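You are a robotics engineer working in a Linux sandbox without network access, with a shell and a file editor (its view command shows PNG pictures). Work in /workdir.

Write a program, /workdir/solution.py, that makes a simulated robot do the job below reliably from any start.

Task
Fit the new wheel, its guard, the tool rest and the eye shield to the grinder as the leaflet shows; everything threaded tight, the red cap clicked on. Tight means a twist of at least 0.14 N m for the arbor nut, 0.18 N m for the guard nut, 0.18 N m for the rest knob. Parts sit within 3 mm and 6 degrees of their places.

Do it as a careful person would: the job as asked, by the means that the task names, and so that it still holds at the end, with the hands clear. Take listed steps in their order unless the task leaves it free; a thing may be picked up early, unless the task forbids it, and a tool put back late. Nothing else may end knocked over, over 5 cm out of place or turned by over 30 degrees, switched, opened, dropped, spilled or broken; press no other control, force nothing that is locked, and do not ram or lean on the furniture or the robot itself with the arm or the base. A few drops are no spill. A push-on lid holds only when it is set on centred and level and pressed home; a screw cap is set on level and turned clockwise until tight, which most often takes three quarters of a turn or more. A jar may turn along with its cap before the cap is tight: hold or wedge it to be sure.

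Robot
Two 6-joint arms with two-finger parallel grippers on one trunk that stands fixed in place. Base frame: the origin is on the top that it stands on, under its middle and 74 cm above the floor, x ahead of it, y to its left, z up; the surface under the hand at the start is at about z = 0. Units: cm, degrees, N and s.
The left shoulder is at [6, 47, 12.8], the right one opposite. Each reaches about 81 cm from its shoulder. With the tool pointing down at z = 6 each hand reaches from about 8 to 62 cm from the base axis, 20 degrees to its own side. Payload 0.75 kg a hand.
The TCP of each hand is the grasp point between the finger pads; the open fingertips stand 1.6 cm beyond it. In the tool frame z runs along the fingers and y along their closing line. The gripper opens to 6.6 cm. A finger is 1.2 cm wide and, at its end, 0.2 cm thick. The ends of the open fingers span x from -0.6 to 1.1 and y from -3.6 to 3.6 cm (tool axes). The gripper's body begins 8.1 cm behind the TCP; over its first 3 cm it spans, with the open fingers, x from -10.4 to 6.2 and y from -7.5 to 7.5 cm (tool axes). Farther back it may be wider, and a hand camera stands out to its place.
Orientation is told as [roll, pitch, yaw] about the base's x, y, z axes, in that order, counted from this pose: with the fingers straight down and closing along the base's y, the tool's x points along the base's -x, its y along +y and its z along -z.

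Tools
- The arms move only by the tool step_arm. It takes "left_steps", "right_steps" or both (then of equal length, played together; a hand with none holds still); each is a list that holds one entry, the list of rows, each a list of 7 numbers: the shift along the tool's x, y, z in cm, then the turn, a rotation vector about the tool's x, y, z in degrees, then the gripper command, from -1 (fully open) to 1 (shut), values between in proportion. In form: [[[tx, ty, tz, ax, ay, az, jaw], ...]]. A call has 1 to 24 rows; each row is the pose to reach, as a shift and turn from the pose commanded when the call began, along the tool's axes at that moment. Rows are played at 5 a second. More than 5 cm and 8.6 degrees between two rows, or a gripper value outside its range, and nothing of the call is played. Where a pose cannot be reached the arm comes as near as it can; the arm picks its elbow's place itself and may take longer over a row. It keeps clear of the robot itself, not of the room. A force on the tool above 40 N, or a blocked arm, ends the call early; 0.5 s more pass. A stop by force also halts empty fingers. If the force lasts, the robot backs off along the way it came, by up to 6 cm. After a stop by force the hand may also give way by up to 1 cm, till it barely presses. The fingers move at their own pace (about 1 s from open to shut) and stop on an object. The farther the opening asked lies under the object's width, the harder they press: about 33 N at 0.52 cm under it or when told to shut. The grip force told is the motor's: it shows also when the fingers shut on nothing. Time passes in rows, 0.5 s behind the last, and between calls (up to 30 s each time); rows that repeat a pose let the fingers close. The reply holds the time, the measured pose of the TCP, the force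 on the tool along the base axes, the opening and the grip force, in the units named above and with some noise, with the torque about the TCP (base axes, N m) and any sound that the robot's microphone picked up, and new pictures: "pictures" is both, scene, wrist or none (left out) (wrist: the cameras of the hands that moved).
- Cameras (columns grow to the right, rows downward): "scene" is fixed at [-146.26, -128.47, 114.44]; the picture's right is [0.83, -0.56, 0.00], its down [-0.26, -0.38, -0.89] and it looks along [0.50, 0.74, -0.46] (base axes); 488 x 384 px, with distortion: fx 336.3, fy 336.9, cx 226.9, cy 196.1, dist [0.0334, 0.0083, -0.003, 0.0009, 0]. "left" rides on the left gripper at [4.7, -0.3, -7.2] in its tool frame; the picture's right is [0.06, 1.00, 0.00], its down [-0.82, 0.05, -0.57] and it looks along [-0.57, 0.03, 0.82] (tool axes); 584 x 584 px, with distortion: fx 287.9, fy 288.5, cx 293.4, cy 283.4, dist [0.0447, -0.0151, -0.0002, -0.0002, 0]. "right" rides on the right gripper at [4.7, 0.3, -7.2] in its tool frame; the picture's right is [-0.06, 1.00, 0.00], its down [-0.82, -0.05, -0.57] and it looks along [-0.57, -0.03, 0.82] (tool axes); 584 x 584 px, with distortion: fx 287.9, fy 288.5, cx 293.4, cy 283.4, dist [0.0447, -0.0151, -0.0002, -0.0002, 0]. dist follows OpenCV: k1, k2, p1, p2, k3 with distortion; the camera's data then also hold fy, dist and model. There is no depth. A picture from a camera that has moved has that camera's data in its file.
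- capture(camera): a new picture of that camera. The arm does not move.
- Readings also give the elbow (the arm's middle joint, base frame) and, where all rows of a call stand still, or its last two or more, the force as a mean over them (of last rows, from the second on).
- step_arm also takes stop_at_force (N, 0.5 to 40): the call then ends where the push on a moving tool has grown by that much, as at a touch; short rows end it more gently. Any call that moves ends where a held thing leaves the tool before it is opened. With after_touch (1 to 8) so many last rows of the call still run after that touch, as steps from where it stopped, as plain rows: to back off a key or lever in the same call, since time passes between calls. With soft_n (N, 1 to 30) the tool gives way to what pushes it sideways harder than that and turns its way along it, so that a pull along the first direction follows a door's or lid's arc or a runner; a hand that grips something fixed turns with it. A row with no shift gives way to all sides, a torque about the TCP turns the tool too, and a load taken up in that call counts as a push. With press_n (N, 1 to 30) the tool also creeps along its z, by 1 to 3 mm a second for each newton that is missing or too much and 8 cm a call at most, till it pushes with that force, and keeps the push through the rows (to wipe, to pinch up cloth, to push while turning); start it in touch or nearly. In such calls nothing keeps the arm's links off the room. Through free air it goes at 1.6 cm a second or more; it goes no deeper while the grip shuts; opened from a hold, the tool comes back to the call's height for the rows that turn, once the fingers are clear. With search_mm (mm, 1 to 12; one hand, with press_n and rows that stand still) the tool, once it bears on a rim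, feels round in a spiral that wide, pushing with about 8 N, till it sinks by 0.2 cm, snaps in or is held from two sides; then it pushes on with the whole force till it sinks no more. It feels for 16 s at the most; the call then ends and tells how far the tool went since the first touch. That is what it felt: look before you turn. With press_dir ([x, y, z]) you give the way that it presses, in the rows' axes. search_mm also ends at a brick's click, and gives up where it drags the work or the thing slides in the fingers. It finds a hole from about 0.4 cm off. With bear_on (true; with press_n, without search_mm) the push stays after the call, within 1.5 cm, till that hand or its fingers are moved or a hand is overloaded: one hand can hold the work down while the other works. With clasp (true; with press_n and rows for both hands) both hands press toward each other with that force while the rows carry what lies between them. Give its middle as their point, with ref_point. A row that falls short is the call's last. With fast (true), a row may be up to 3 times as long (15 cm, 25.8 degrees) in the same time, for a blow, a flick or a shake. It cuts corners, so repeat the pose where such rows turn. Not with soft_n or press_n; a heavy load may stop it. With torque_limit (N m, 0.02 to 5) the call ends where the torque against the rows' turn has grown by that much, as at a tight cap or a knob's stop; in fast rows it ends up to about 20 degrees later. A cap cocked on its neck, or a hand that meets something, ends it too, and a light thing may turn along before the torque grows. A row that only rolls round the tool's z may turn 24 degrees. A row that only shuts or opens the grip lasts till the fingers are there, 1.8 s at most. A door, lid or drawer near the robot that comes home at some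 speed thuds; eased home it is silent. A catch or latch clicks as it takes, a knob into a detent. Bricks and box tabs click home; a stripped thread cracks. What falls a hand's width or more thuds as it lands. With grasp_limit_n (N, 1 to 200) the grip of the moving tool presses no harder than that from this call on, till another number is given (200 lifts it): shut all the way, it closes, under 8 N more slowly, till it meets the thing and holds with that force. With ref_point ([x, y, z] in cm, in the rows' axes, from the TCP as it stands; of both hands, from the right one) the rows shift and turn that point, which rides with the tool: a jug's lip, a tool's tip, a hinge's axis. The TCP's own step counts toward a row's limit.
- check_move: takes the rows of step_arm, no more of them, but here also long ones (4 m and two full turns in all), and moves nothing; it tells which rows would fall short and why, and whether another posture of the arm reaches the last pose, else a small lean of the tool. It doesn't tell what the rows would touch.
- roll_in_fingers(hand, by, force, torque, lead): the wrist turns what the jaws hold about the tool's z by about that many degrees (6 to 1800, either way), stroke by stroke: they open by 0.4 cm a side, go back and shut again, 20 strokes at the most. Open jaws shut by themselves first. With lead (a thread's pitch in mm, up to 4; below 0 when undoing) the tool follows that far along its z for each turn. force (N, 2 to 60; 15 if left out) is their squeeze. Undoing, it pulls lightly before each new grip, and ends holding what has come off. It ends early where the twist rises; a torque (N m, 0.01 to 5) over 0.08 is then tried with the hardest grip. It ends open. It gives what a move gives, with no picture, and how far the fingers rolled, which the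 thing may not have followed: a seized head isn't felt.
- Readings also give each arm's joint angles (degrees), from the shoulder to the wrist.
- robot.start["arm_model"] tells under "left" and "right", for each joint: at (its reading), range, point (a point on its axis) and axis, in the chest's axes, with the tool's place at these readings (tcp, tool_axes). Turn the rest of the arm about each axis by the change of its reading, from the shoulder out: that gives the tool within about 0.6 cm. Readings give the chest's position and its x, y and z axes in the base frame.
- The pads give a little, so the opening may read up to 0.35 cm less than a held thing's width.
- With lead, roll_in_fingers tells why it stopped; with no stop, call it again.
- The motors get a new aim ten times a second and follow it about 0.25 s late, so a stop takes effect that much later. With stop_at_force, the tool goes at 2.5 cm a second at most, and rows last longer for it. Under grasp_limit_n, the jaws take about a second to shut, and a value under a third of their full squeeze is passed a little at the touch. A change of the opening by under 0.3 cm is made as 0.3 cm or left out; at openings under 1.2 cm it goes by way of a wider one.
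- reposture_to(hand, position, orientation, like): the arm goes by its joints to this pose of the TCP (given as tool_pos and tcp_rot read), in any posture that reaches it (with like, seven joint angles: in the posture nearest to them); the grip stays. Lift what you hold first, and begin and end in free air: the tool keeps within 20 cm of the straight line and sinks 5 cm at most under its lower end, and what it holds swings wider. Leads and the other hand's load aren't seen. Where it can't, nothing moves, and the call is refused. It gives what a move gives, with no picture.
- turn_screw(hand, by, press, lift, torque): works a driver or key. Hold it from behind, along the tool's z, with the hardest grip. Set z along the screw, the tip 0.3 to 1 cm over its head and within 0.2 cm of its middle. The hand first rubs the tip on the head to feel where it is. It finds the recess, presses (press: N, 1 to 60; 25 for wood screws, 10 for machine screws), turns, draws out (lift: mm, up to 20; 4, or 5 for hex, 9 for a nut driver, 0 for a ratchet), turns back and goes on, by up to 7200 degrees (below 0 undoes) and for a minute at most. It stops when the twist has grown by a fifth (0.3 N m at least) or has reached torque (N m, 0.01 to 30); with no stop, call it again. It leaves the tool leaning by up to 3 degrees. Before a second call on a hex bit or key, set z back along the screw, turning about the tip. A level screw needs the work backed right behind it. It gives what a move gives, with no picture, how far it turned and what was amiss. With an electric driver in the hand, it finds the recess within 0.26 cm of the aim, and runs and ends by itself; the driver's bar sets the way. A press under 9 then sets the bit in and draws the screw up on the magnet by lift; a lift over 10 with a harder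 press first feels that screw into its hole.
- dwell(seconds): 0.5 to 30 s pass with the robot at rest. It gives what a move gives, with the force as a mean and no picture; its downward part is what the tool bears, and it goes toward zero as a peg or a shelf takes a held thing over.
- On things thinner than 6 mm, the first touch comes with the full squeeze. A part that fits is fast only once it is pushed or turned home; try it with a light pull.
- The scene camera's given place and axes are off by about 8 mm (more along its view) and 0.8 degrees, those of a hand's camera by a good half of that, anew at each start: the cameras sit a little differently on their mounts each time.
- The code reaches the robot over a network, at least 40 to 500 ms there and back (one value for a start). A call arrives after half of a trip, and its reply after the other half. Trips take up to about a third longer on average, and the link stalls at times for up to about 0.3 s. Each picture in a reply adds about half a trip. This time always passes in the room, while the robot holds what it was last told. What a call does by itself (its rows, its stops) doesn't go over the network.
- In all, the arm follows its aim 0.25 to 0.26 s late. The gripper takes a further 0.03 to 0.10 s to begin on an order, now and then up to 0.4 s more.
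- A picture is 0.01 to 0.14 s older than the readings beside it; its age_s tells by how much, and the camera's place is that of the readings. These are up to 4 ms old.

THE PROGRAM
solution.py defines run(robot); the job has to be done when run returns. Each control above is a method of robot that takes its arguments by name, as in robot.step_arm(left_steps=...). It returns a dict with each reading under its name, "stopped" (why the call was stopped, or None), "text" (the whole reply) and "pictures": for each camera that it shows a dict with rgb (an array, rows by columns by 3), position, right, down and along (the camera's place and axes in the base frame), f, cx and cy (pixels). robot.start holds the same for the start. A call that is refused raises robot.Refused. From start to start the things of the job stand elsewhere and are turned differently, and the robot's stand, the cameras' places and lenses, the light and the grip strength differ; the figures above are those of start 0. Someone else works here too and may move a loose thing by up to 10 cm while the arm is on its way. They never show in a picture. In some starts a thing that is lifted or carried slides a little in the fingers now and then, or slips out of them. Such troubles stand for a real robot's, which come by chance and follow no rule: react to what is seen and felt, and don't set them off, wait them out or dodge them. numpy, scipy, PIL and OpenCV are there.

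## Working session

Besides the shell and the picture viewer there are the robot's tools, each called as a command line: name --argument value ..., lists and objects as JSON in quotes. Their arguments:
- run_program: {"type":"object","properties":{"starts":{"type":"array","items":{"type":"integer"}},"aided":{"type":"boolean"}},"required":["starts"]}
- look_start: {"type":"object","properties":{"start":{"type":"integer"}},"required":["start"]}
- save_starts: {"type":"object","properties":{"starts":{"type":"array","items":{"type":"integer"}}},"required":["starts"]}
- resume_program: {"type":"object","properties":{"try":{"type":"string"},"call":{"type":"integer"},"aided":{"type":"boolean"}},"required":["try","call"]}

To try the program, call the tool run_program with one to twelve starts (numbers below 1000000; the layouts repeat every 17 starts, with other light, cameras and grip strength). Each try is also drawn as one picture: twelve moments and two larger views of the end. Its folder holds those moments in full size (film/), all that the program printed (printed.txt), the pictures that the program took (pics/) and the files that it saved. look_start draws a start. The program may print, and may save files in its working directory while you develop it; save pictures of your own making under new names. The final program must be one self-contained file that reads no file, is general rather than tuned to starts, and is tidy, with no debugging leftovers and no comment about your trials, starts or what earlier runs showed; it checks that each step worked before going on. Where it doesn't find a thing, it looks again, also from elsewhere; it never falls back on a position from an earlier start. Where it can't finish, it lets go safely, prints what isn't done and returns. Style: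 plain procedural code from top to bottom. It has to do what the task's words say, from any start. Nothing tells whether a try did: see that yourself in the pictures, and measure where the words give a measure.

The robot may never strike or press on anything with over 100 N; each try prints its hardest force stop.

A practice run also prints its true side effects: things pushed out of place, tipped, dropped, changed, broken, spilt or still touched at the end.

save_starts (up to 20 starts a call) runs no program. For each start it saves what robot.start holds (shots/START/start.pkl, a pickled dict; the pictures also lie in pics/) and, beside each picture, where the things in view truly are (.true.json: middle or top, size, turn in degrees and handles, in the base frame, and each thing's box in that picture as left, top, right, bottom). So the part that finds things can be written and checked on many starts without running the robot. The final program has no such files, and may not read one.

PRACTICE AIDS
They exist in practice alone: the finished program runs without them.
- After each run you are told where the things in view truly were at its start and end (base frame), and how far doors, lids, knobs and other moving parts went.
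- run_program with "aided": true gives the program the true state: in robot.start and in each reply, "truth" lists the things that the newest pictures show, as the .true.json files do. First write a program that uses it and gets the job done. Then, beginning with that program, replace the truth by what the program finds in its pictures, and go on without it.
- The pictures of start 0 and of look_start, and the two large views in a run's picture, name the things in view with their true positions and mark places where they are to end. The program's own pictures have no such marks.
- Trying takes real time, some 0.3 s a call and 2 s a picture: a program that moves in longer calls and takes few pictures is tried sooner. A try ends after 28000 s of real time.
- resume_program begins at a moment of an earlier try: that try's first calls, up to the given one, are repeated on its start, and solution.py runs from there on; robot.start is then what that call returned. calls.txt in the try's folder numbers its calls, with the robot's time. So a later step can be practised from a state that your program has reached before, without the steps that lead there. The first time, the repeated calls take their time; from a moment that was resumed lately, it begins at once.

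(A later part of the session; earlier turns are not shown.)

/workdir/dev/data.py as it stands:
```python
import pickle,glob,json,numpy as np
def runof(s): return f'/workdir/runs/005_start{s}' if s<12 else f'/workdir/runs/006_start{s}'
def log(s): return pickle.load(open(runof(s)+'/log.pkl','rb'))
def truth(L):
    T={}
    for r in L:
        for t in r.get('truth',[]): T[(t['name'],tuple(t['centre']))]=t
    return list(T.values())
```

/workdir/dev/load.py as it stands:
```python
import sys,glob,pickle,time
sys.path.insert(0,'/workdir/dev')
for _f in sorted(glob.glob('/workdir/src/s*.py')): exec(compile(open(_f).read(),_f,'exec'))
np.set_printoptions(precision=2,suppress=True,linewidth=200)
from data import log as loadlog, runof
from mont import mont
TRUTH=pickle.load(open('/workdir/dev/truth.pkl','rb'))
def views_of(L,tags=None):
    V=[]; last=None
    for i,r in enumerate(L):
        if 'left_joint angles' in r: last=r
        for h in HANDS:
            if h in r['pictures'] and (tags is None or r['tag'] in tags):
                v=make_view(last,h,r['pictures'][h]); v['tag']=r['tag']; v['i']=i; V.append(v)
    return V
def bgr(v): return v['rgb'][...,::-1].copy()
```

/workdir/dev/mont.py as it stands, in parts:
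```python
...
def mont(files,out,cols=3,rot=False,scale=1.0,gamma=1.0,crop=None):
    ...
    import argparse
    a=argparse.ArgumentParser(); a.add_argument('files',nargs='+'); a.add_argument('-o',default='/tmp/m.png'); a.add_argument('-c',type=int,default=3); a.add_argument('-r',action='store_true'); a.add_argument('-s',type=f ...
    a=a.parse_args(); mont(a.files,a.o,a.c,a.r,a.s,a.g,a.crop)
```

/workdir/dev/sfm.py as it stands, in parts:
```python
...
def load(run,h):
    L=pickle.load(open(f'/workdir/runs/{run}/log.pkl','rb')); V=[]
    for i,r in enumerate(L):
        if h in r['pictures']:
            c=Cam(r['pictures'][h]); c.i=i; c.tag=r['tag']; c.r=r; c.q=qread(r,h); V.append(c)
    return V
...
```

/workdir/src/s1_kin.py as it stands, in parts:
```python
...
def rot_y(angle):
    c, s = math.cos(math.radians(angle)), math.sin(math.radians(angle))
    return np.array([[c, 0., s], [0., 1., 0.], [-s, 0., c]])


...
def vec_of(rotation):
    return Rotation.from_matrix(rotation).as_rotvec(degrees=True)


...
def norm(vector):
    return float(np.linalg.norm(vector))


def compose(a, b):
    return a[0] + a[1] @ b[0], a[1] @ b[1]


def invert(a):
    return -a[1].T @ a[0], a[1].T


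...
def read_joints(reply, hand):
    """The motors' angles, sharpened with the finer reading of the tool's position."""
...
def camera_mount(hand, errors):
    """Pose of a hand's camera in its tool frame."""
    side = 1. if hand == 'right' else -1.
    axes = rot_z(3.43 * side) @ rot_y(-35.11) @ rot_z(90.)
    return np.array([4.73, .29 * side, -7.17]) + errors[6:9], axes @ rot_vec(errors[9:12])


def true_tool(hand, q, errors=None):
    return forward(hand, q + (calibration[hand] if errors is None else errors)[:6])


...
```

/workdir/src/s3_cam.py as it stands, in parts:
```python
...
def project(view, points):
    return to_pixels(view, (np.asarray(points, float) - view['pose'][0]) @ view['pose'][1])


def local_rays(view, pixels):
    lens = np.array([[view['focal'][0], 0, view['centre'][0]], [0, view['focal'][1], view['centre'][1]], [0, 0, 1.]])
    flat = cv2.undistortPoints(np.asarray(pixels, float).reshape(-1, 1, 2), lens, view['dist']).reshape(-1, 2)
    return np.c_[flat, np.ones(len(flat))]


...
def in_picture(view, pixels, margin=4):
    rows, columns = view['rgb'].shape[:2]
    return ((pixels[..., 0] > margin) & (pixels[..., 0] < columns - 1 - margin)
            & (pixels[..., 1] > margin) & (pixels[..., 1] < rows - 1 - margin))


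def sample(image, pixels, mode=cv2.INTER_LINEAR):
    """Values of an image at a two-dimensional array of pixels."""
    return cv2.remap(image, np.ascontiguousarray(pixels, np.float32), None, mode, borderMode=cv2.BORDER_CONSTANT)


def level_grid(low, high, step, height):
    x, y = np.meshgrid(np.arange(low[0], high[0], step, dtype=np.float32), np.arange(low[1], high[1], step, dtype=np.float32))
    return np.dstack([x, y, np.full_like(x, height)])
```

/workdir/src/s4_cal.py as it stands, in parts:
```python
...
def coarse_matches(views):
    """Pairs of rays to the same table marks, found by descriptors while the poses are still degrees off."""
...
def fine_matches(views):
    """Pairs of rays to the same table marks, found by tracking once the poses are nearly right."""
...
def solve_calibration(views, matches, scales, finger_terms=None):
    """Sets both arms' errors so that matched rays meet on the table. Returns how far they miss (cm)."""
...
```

View /tmp/o15.png

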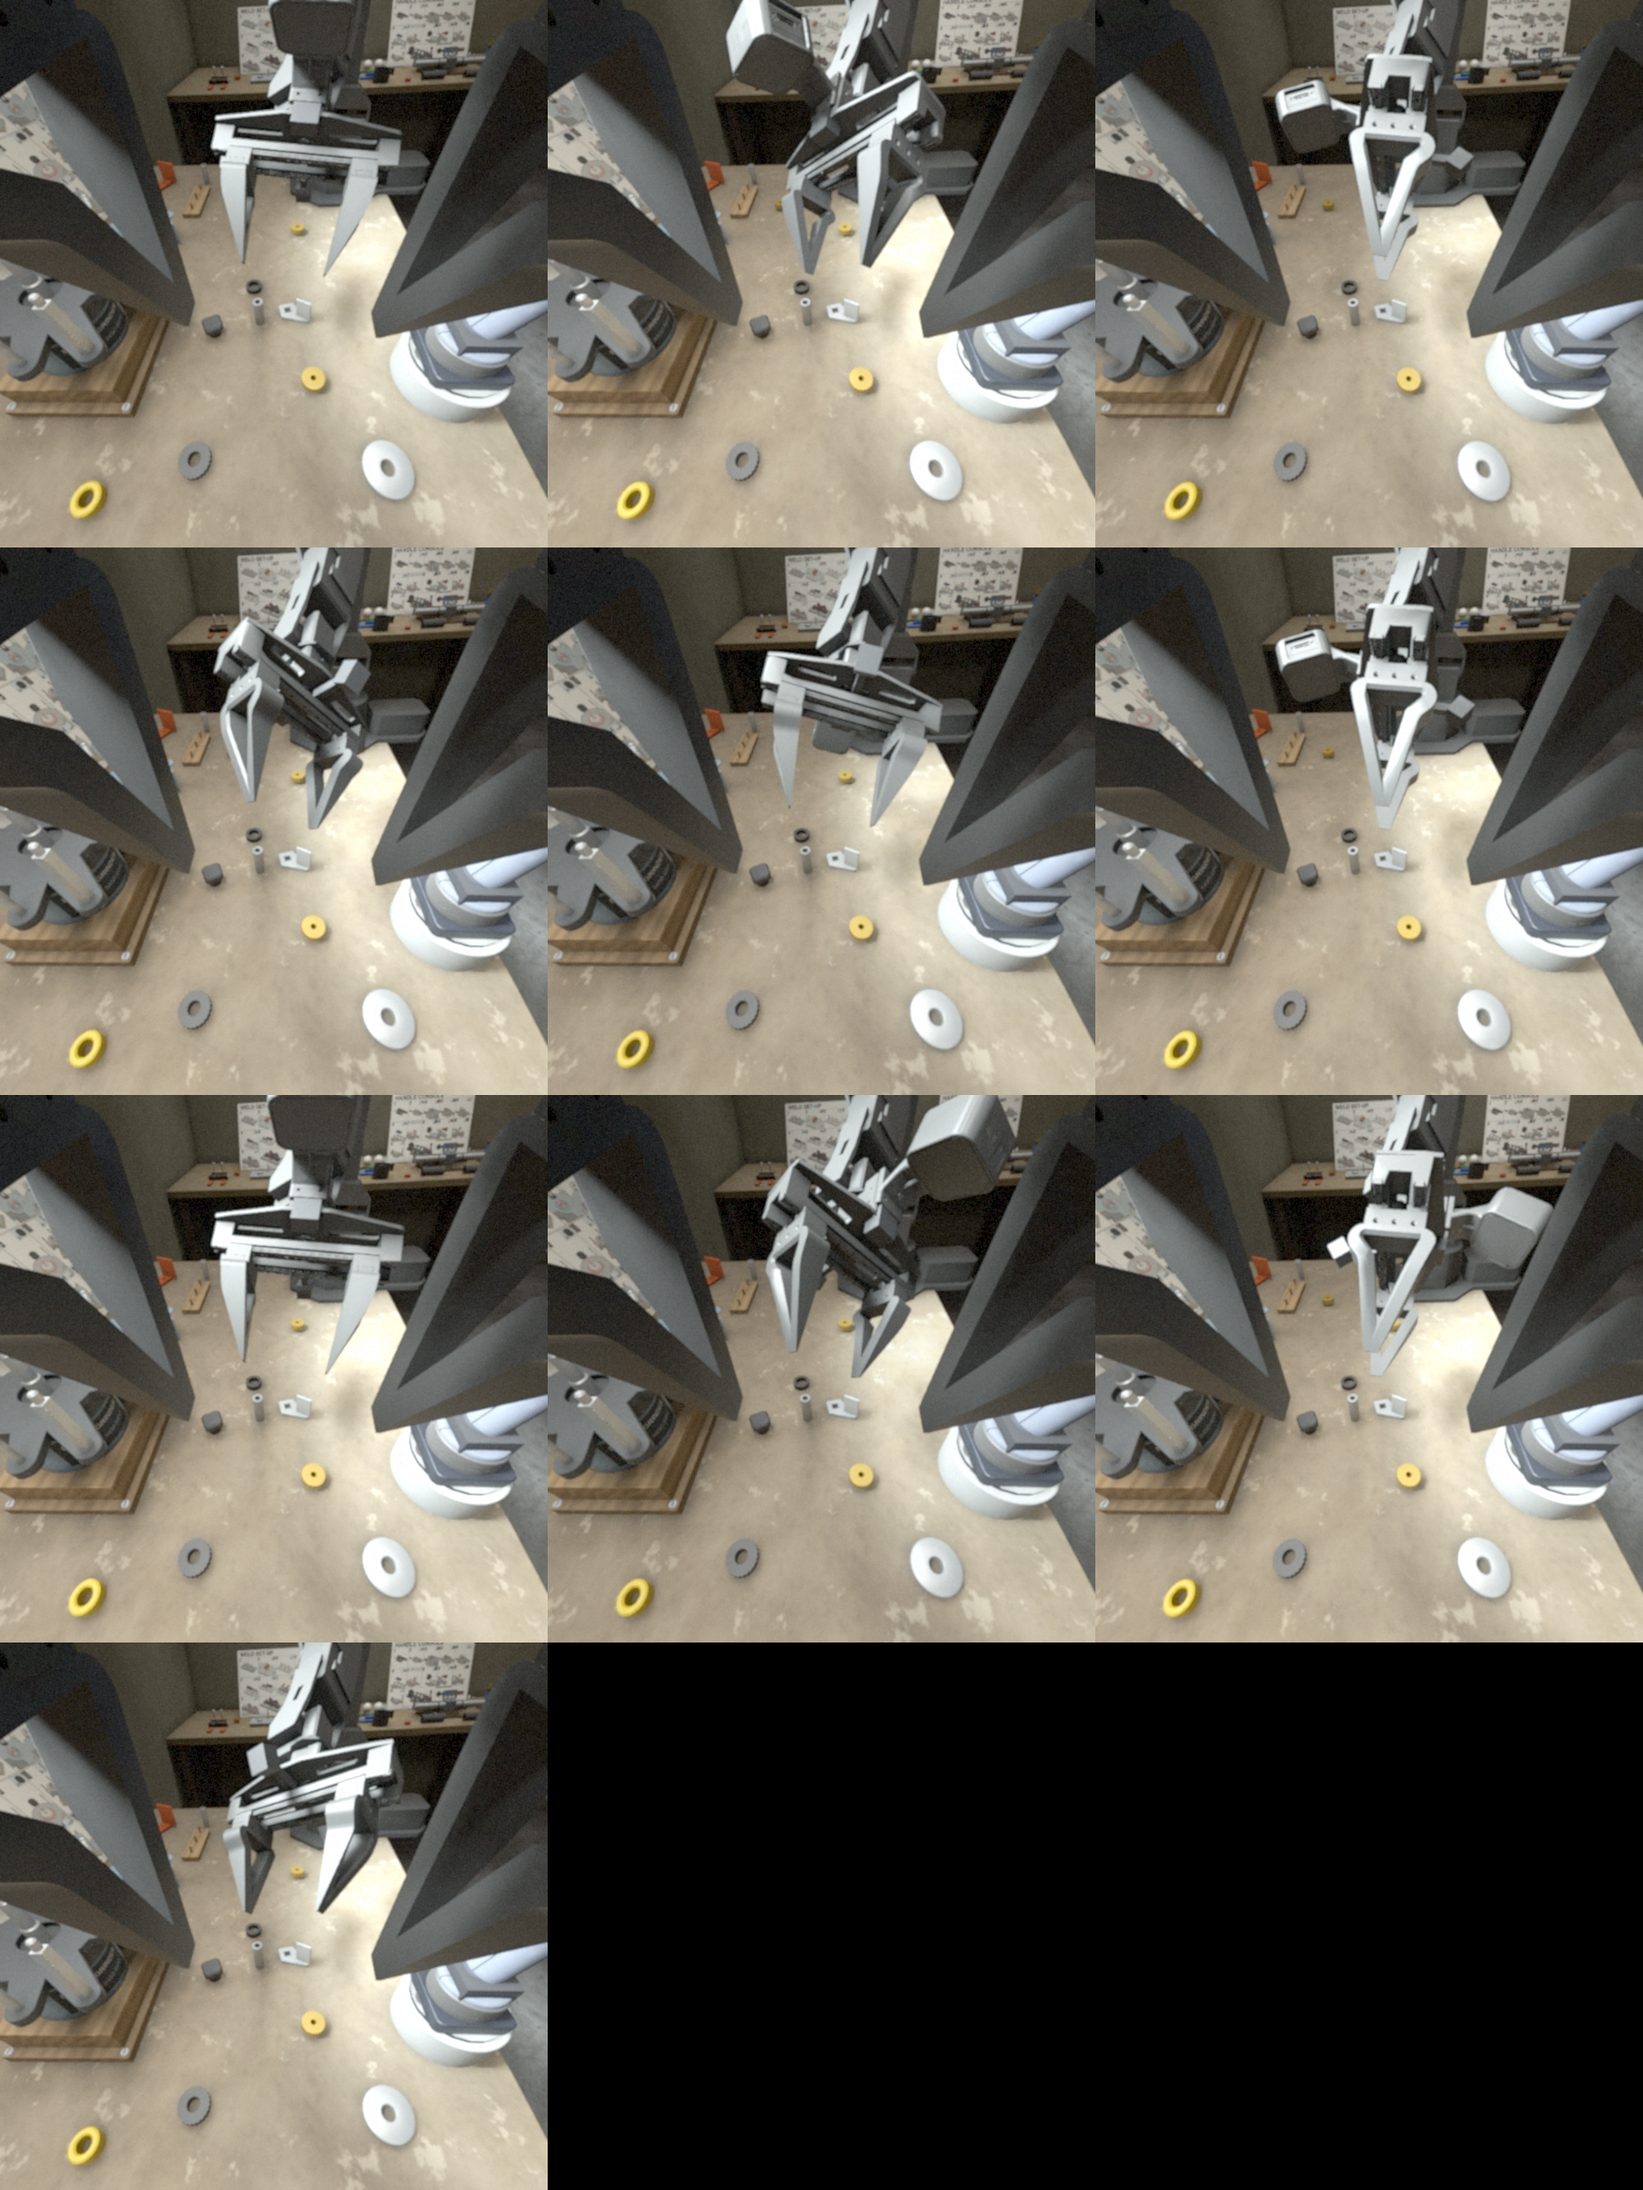

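View /tmp/j15.png

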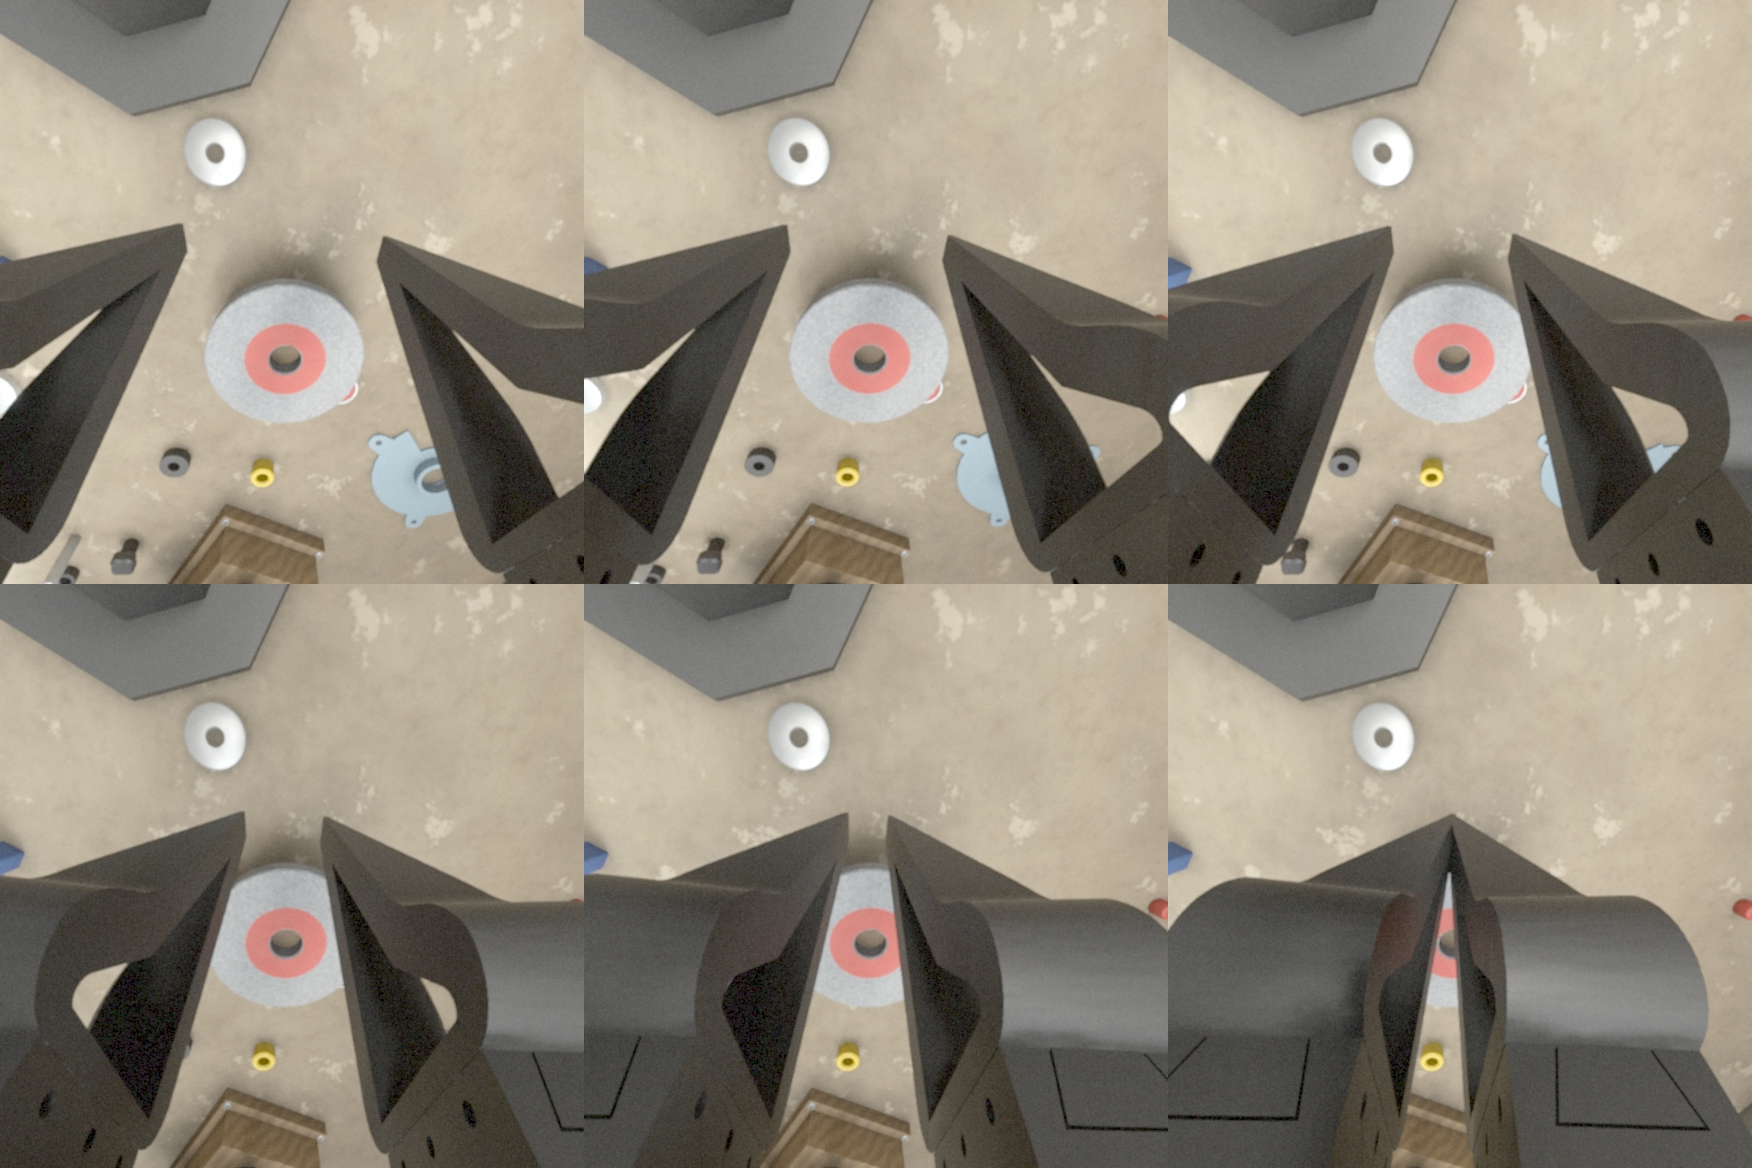

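```bash
cd /workdir && cat >> dev/load.py <<'E'
def usecal(s): calibration.update(pickle.load(open(f'/workdir/dev/cal{s}.pkl','rb')))
def zoom(v,box,k,gamma=.6,grid=20,draw=None):
    im=bgr(v) if isinstance(v,dict) else v
    x0,y0,x1,y1=[int(b) for b in box]
    im=cv2.warpAffine(im,np.float32([[k,0,-x0*k+(k-1)/2],[0,k,-y0*k+(k-1)/2]]),(int((x1-x0)*k),int((y1-y0)*k)),flags=cv2.INTER_CUBIC)
    im=(255*(im/255.)**gamma).astype(np.uint8)
    f=lambda p:(np.asarray(p,float)-[x0,y0])*k+(k-1)/2
    if grid:
        for x in range(-(-x0//grid)*grid,x1,grid):
            for y in range(-(-y0//grid)*grid,y1,grid): cv2.circle(im,tuple(int(round(c)) for c in f((x,y))),1,(0,255,0),-1)
            cv2.putText(im,str(x),(int(f((x,0))[0])-12,10),0,.35,(0,255,0),1)
        for y in range(-(-y0//grid)*grid,y1,grid): cv2.putText(im,str(y),(0,int(f((0,y))[1])+4),0,.35,(0,255,0),1)
    for pts,col in draw or []:
        for p in f(np.reshape(pts,(-1,2))):
            if 0<=p[0]<im.shape[1]-1 and 0<=p[1]<im.shape[0]-1: cv2.circle(im,(int(p[0]*16),int(p[1]*16)),10,col,-1,cv2.LINE_AA,4)
    return im
def tri(obs):
    A=np.zeros((3,3)); b=np.zeros(3)
    for v,uv in obs:
        d=v['pose'][1]@local_rays(v,[uv])[0]; d/=norm(d); P=np.eye(3)-np.outer(d,d); A+=P; b+=P@v['pose'][0]
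    X=np.linalg.solve(A,b); return X,np.array([norm(project(v,X)-uv) for v,uv in obs]).round(1)
E
cat > /tmp/b.py <<'E'
exec(open('/workdir/dev/load.py').read())
for s in map(int,sys.argv[1:]):
    for h in HANDS: calibration[h]=np.zeros(12)
    L=loadlog(s); V=views_of(L,['survey'])
    M=coarse_matches(V); e=solve_calibration(V,M,[10,3,1,.5,.3])
    M=fine_matches(V); e=solve_calibration(V,M,[.3,.2,.15,.15])
    print(s,len(e),np.median(e).round(3),(e<.3).mean().round(2),calibration['left'],calibration['right'],flush=True)
    pickle.dump(dict(calibration),open(f'/workdir/dev/cal{s}.pkl','wb'))
E
export OMP_NUM_THREADS=1 OPENBLAS_NUM_THREADS=1; python /tmp/b.py 2 3 4 5 6 7 8 & python /tmp/b.py 9 10 11 13 14 16; wait
cat > /tmp/a.py <<'E'
exec(open('/workdir/dev/load.py').read())
usecal(15); L=loadlog(15); V=views_of(L,['jaw'])
# finger frame: views displaced by the jaw
for v in V:
    m=camera_mount('left',calibration['left']); v['m']=m
def fv(k,side):
    v=dict(V[k]); m=v['m']; v['pose']=(m[0]-np.array([0,side*v['opening']/2,0]),m[1]); return v
def P(k,x,y): return k,(x-584*(k%3),y-584*(k//3))
pts={'tip near -':(-1,[P(0,182,224),P(1,787,225),P(2,1390,227),P(3,244,812),P(4,848,813)]),
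'tip far -':(-1,[P(0,187,251),P(1,790,252),P(2,1393,254),P(3,246,838),P(4,848,840)]),
'tip near +':(1,[P(0,384,236),P(1,948,235),P(2,1512,234),P(3,324,817),P(4,888,816)]),
'tip far +':(1,[P(0,377,261),P(1,943,260),P(2,1508,259),P(3,321,842),P(4,886,841)]),
'win apex -':(-1,[P(0,160,271),P(1,766,272),P(2,1373,274),P(3,231,859),P(4,836,861)]),
'win apex +':(1,[P(0,401,284),P(1,962,282),P(2,1524,281),P(3,333,863),P(4,894,862)]),
'win far -':(-1,[P(0,30,535),P(1,653,535),P(2,1276,535),P(3,148,1119),P(4,772,1119)]),
'win far +':(1,[P(0,493,543),P(1,1042,542),P(2,1591,540),P(3,382,1123),P(4,931,1121)]),
'screw +':(1,[P(1,1120,567),P(2,1654,565),P(3,431,1147)]),
'screw2 +':(1,[P(2,1704,532),P(3,469,1114),P(4,990,1112)]),
'shoulder inner+':(1,[P(3,488,1049),P(4,1001,1047),P(5,1504,1046)]),
}
for n,(side,o) in pts.items(): print(n,*tri([(fv(k,side),uv) for k,uv in o]))
E
python /tmp/a.py
```

```text
9 4410 0.079 0.95 [-0.02  0.13 -0.1  -0.98  1.65  1.23  0.03  0.4   0.16 -0.44  0.25  0.11] [-0.15 -0.04  0.31 -0.98  3.07  0.15  0.19 -0.21 -0.21 -0.17 -0.05  0.03]
2 4622 0.07 0.97 [-0.8  -0.24  0.6   2.13  0.15  1.46 -0.18 -0.39  1.1   0.33  0.12  0.24] [ 0.07 -0.11  0.44  0.1  -0.13  1.89  0.82 -0.04 -0.31  0.15  0.14  0.19]
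3 5193 0.071 0.96 [-0.52  0.07  0.25  1.02 -0.09 -2.16  0.17 -0.04 -0.16 -0.13  0.02 -0.06] [-0.29 -0.03  0.22  1.09  0.51 -0.59  0.32 -0.43  0.07 -0.45 -0.48 -0.23]
10 5268 0.072 0.96 [-0.45 -0.14  0.34 -0.15 -0.99  0.55 -0.22 -0.12 -0.05  0.12 -0.03  0.03] [-1.71 -0.17 -0.08  3.08  2.68 -1.55  0.34  0.43 -0.36 -0.28  0.39  0.1 ]
11 4658 0.09 0.94 [ 0.15  0.05  0.14  0.2  -1.07 -2.04  0.24  0.2   0.01 -0.35  0.02 -0.12] [ 1.27  0.42 -0.82 -2.8  -0.78 -3.06 -0.07  0.33  0.28 -0.   -0.19 -0.33]
4 5069 0.06 0.97 [ 0.67 -0.21  0.43 -1.09  0.05 -1.86 -0.01  0.05 -0.3   0.17  0.12  0.01] [ 0.26 -0.16 -0.16 -0.36 -0.62 -3.82 -0.41  0.14 -0.09 -0.19  0.37  0.08]
13 4566 0.072 0.97 [-0.32  0.31 -0.38 -0.6   0.32  0.69  0.07 -0.11 -0.76  0.15 -0.21 -0.1 ] [-1.02 -0.28  0.56  1.26  1.62 -2.88  0.03 -0.57  0.27 -0.21  0.11  0.14]
5 4040 0.085 0.95 [-0.68  0.25 -0.25  3.41  0.42  0.81 -0.3  -0.19  0.73 -0.18  0.36  0.34] [ 0.43 -0.15  0.12 -0.24 -1.42  2.51  0.01 -0.41 -0.83  0.01 -0.17  0.08]
14 5021 0.073 0.96 [ 0.91 -0.25  0.54 -1.5   1.07  3.84 -0.1  -0.05 -0.17 -0.05 -0.17  0.03] [ 0.14  0.05  0.41  1.01 -0.86  4.17  0.2   0.36 -0.01 -0.09 -0.34 -0.2 ]
6 4371 0.074 0.96 [ 0.65 -0.2   0.13 -2.33 -0.62  1.56 -0.19 -0.15 -0.01 -0.18  0.4   0.38] [ 0.39  0.53 -0.49 -1.14  0.01  1.13  0.31 -0.69 -0.51  0.11 -0.39 -0.04]
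16 6283 0.078 0.96 [ 0.18 -0.33  0.32 -0.04  0.79  1.31  0.57  0.2  -0.35  0.04 -0.29 -0.23] [ 0.18  0.36  0.28  0.18 -0.87 -1.62  0.43 -0.08 -0.16  0.02  0.2   0.12]
7 4574 0.094 0.96 [ 2.15 -0.16  0.28 -3.38  3.05 -0.58  0.2   0.28  0.03  0.06 -0.37 -0.36] [-1.33 -0.89  1.69  7.05 -2.31 -0.63  0.49  0.03 -0.37 -0.15 -0.19 -0.15]
8 4867 0.074 0.96 [-0.42 -0.09  0.37 -0.69 -3.64  2.53  0.3  -0.02 -0.13 -0.5   0.28  0.28] [-1.3  -0.2   0.33  1.97 -0.22  0.56 -0.06 -0.13  0.75 -0.16 -0.15 -0.05]
tip near - [ 0.87 -0.02  1.55] [0.2 0.7 0.7 0.1 0.2]
tip far - [-0.1 -0.   1.5] [0.3 0.4 0.6 0.7 0.5]
tip near + [0.88 0.01 1.48] [0.4 0.2 0.6 0.4 0.2]
tip far + [-0.09  0.02  1.52] [0.1 0.2 0.4 0.4 0.2]
win apex - [ 0.2  -0.2  -0.27] [0.7 0.9 0.6 1.  0.9]
win apex + [ 0.28  0.18 -0.36] [1.  0.5 0.4 0.9 0.5]
win far - [-1.77 -0.75 -5.58] [1.  0.3 0.2 1.2 1.3]
win far + [-1.72  0.77 -5.58] [0.6 0.7 1.2 1.1 0.9]
screw + [ 0.02  0.8  -6.25] [0.9 0.2 0.8]
screw2 + [ 1.24  0.79 -6.25] [0.1 0.  0.2]
shoulder inner+ [ 2.33  0.59 -6.13] [2.9 3.1 2.2]
```

```bash
cd /workdir && cat > /tmp/a.py <<'E'
exec(open('/workdir/dev/load.py').read())
usecal(15); L=loadlog(15); V=views_of(L,['other'])
for v in V:
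    r=L[v['i']-1]; T=true_tool('right',read_joints(r,'right')); v['pose']=compose(invert(T),v['pose']); v['w']=r['right_gripper_width']
    print(v['pose'][0],v['w'])
def box(x0,x1,y0,y1,z0,z1): return np.array([[x,y,z] for x in(x0,x1) for y in(y0,y1) for z in(z0,z1)])
def edges(B):
    out=[]
    for i in range(8):
        for b in (1,2,4):
            if not i&b: out.append(np.linspace(B[i],B[i|b],25))
    return np.vstack(out)
S=[(1.55,-.1,.88,0,.1),(-1,-1,1.55,.27,1.05),(-3.2,-1.85,2.15,.5,1.9),(-5.4,-2.7,2.7,.75,2.5),(-6.2,-2.3,2.3,.8,2.5),(-8.1,-2,2,.8,2.5)]
def finger(w):
    out=[]
    for s in(-1,1):
        for a,b in zip(S,S[1:]):
            for i in(1,2):
                for j in(3,4): out.append(np.linspace([a[i],s*(w/2+a[j]),a[0]],[b[i],s*(w/2+b[j]),b[0]],7))
    return np.vstack(out)
d=box(-2.1,2.1,-2.1,2.1,-2.3,0)@rot_y(25).T+[-8.25,0,-12.5]
ims=[]
for k in (0,2,4,8):
    v=V[k]; ims.append(zoom(v,(130,260,470,584),2.4,.5,0,[(project(v,finger(v['w'])),(0,0,255)),(project(v,edges(box(-2.1,2.1,-7.5,7.5,-11.1,-8.1))),(0,255,0)),(project(v,edges(d)),(255,0,0)),(project(v,edges(box(3.9,6.2,-.7,1.3,-9.4,-7))),(255,0,255))]))
mont(ims,'/tmp/m.png',2,True)
E
python /tmp/a.py
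```

```text
[-20.99   1.96   7.62] 6.6
[-13.36  16.29   7.49] 6.6
[ 2.2  20.74  7.6 ] 6.6
[16.15 13.26  7.49] 6.6
[20.55  3.5   7.47] 6.6
[ 2.01 20.84  7.32] 6.6
[-20.68   2.14   7.37] 6.6
[-16.11 -13.06   7.37] 6.6
[ -1.92 -20.62   7.31] 6.6
[ 16.91 -12.12   7.21] 6.6
```

View /tmp/m.png

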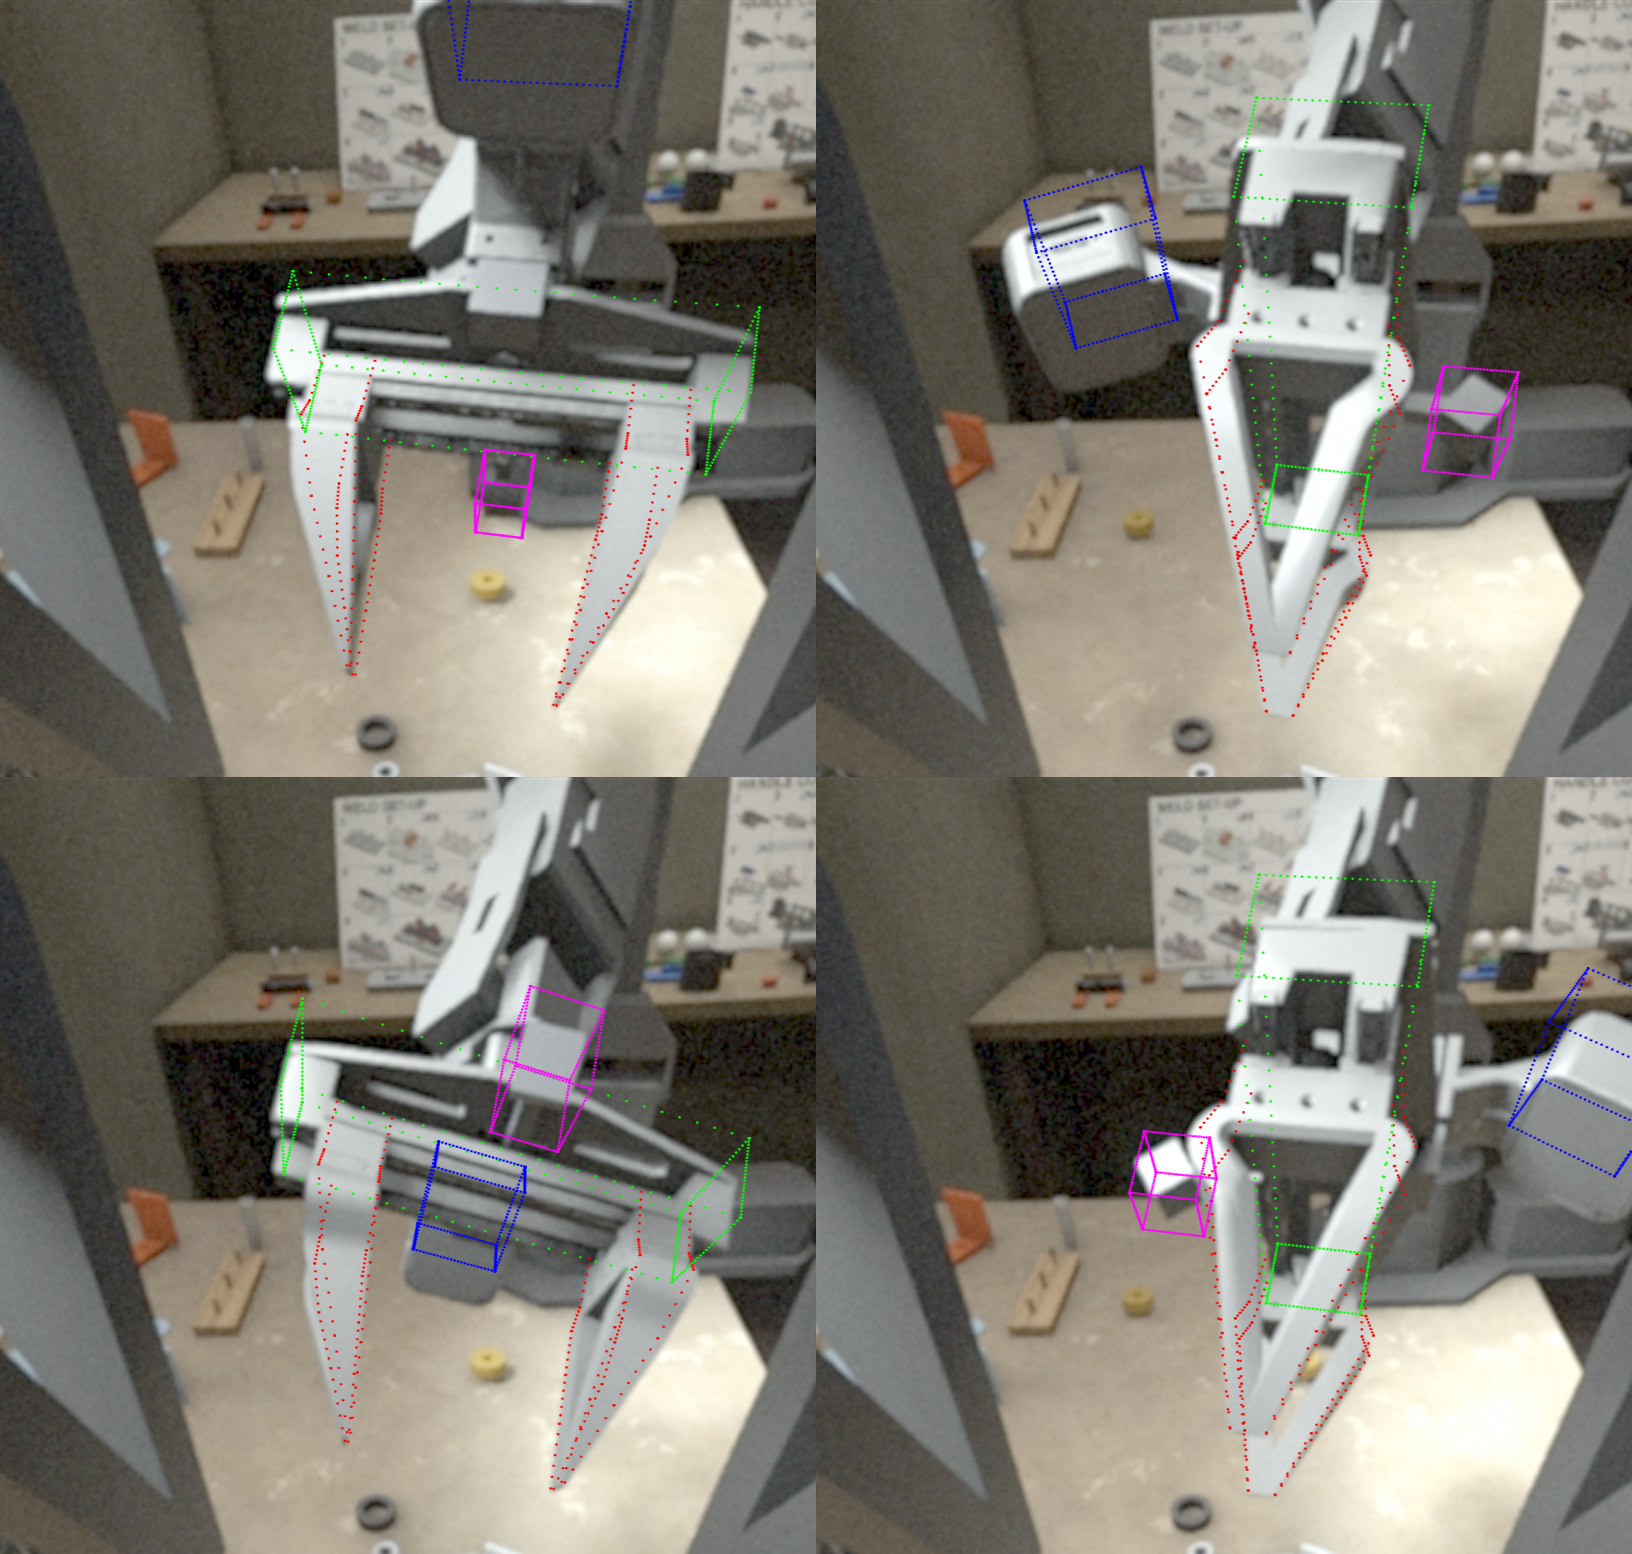

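```bash
cd /workdir
cat > /tmp/a.py <<'E'
exec(open('/workdir/dev/load.py').read())
usecal(1)
L=pickle.load(open('/workdir/runs/004_start1/log.pkl','rb'))
V=views_of(L,['grinder'])
ids,P,R,cnt,f=pickle.load(open('/workdir/runs/004_start1/sfm_right.pkl','rb'))
for v in V:
    k=ids.index(v['i']); print(v['i'],v['pose'][0],P[k]-v['pose'][0],vec_of(R[k]@v['pose'][1].T),cnt[k])
ims=[]
for z in (11.8,12.0,12.2,12.4):
    g=level_grid((27,-35),(52,-12),.04,z); acc=[]
    for v in V[:10]:
        px=project(v,g); im=sample(bgr(v),px).astype(np.float32); im[~in_picture(v,px)|(im.max(-1)<35)]=np.nan; acc.append(im)
    import warnings; warnings.simplefilter('ignore')
    ims.append(np.nan_to_num(np.nanmean(acc,0)).astype(np.uint8))
mont(ims,'/tmp/m.png',2,False,1,.7)
E
python /tmp/a.py
```

```text
1 [ 37.76 -24.25  35.46] [-0.46  0.3  -0.02] [-0.05 -0.14  0.73] 201
2 [ 38.74 -25.33  31.81] [-0.32  0.21 -0.03] [ 0.1  -0.03  0.71] 105
3 [ 36.05 -26.88  30.72] [-0.29  0.22 -0.01] [-0.01 -0.    0.69] 150
4 [ 32.46 -20.54  29.58] [-0.36  0.23 -0.01] [-0.03  0.07  0.64] 342
5 [ 36.34 -16.98  31.34] [-0.4   0.3  -0.03] [-0.07 -0.02  0.65] 337
6 [ 40.57 -11.82  29.23] [-0.5   0.29  0.01] [-0.01 -0.02  0.69] 33
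7 [ 26.77 -23.67  26.13] [-0.36  0.14 -0.12] [-0.03 -0.11  0.54] 191
8 [ 30.91 -33.8   26.4 ] [-0.2   0.2  -0.13] [-0.06  0.01  0.65] 87
9 [ 40.6  -36.11  29.39] [-0.21  0.35 -0.05] [-0.23 -0.17  0.9 ] 3
10 [ 47.28 -31.73  30.38] [-0.21  0.38 -0.16] [-0.01  0.21  0.72] 11
11 [ 23.39 -34.17  23.66] [-0.16  0.13 -0.13] [-0.02  0.01  0.58] 159
12 [ 36.99 -43.8   23.82] [-0.05  0.38 -0.19] [-0.18 -0.04  0.77] 4
13 [ 21.6  -17.3   24.31] [-0.45  0.06 -0.06] [ 0.02 -0.03  0.55] 179
14 [ 35.32 -27.05  31.54] [-0.31  0.23 -0.03] [-0.15 -0.04  0.57] 141
```

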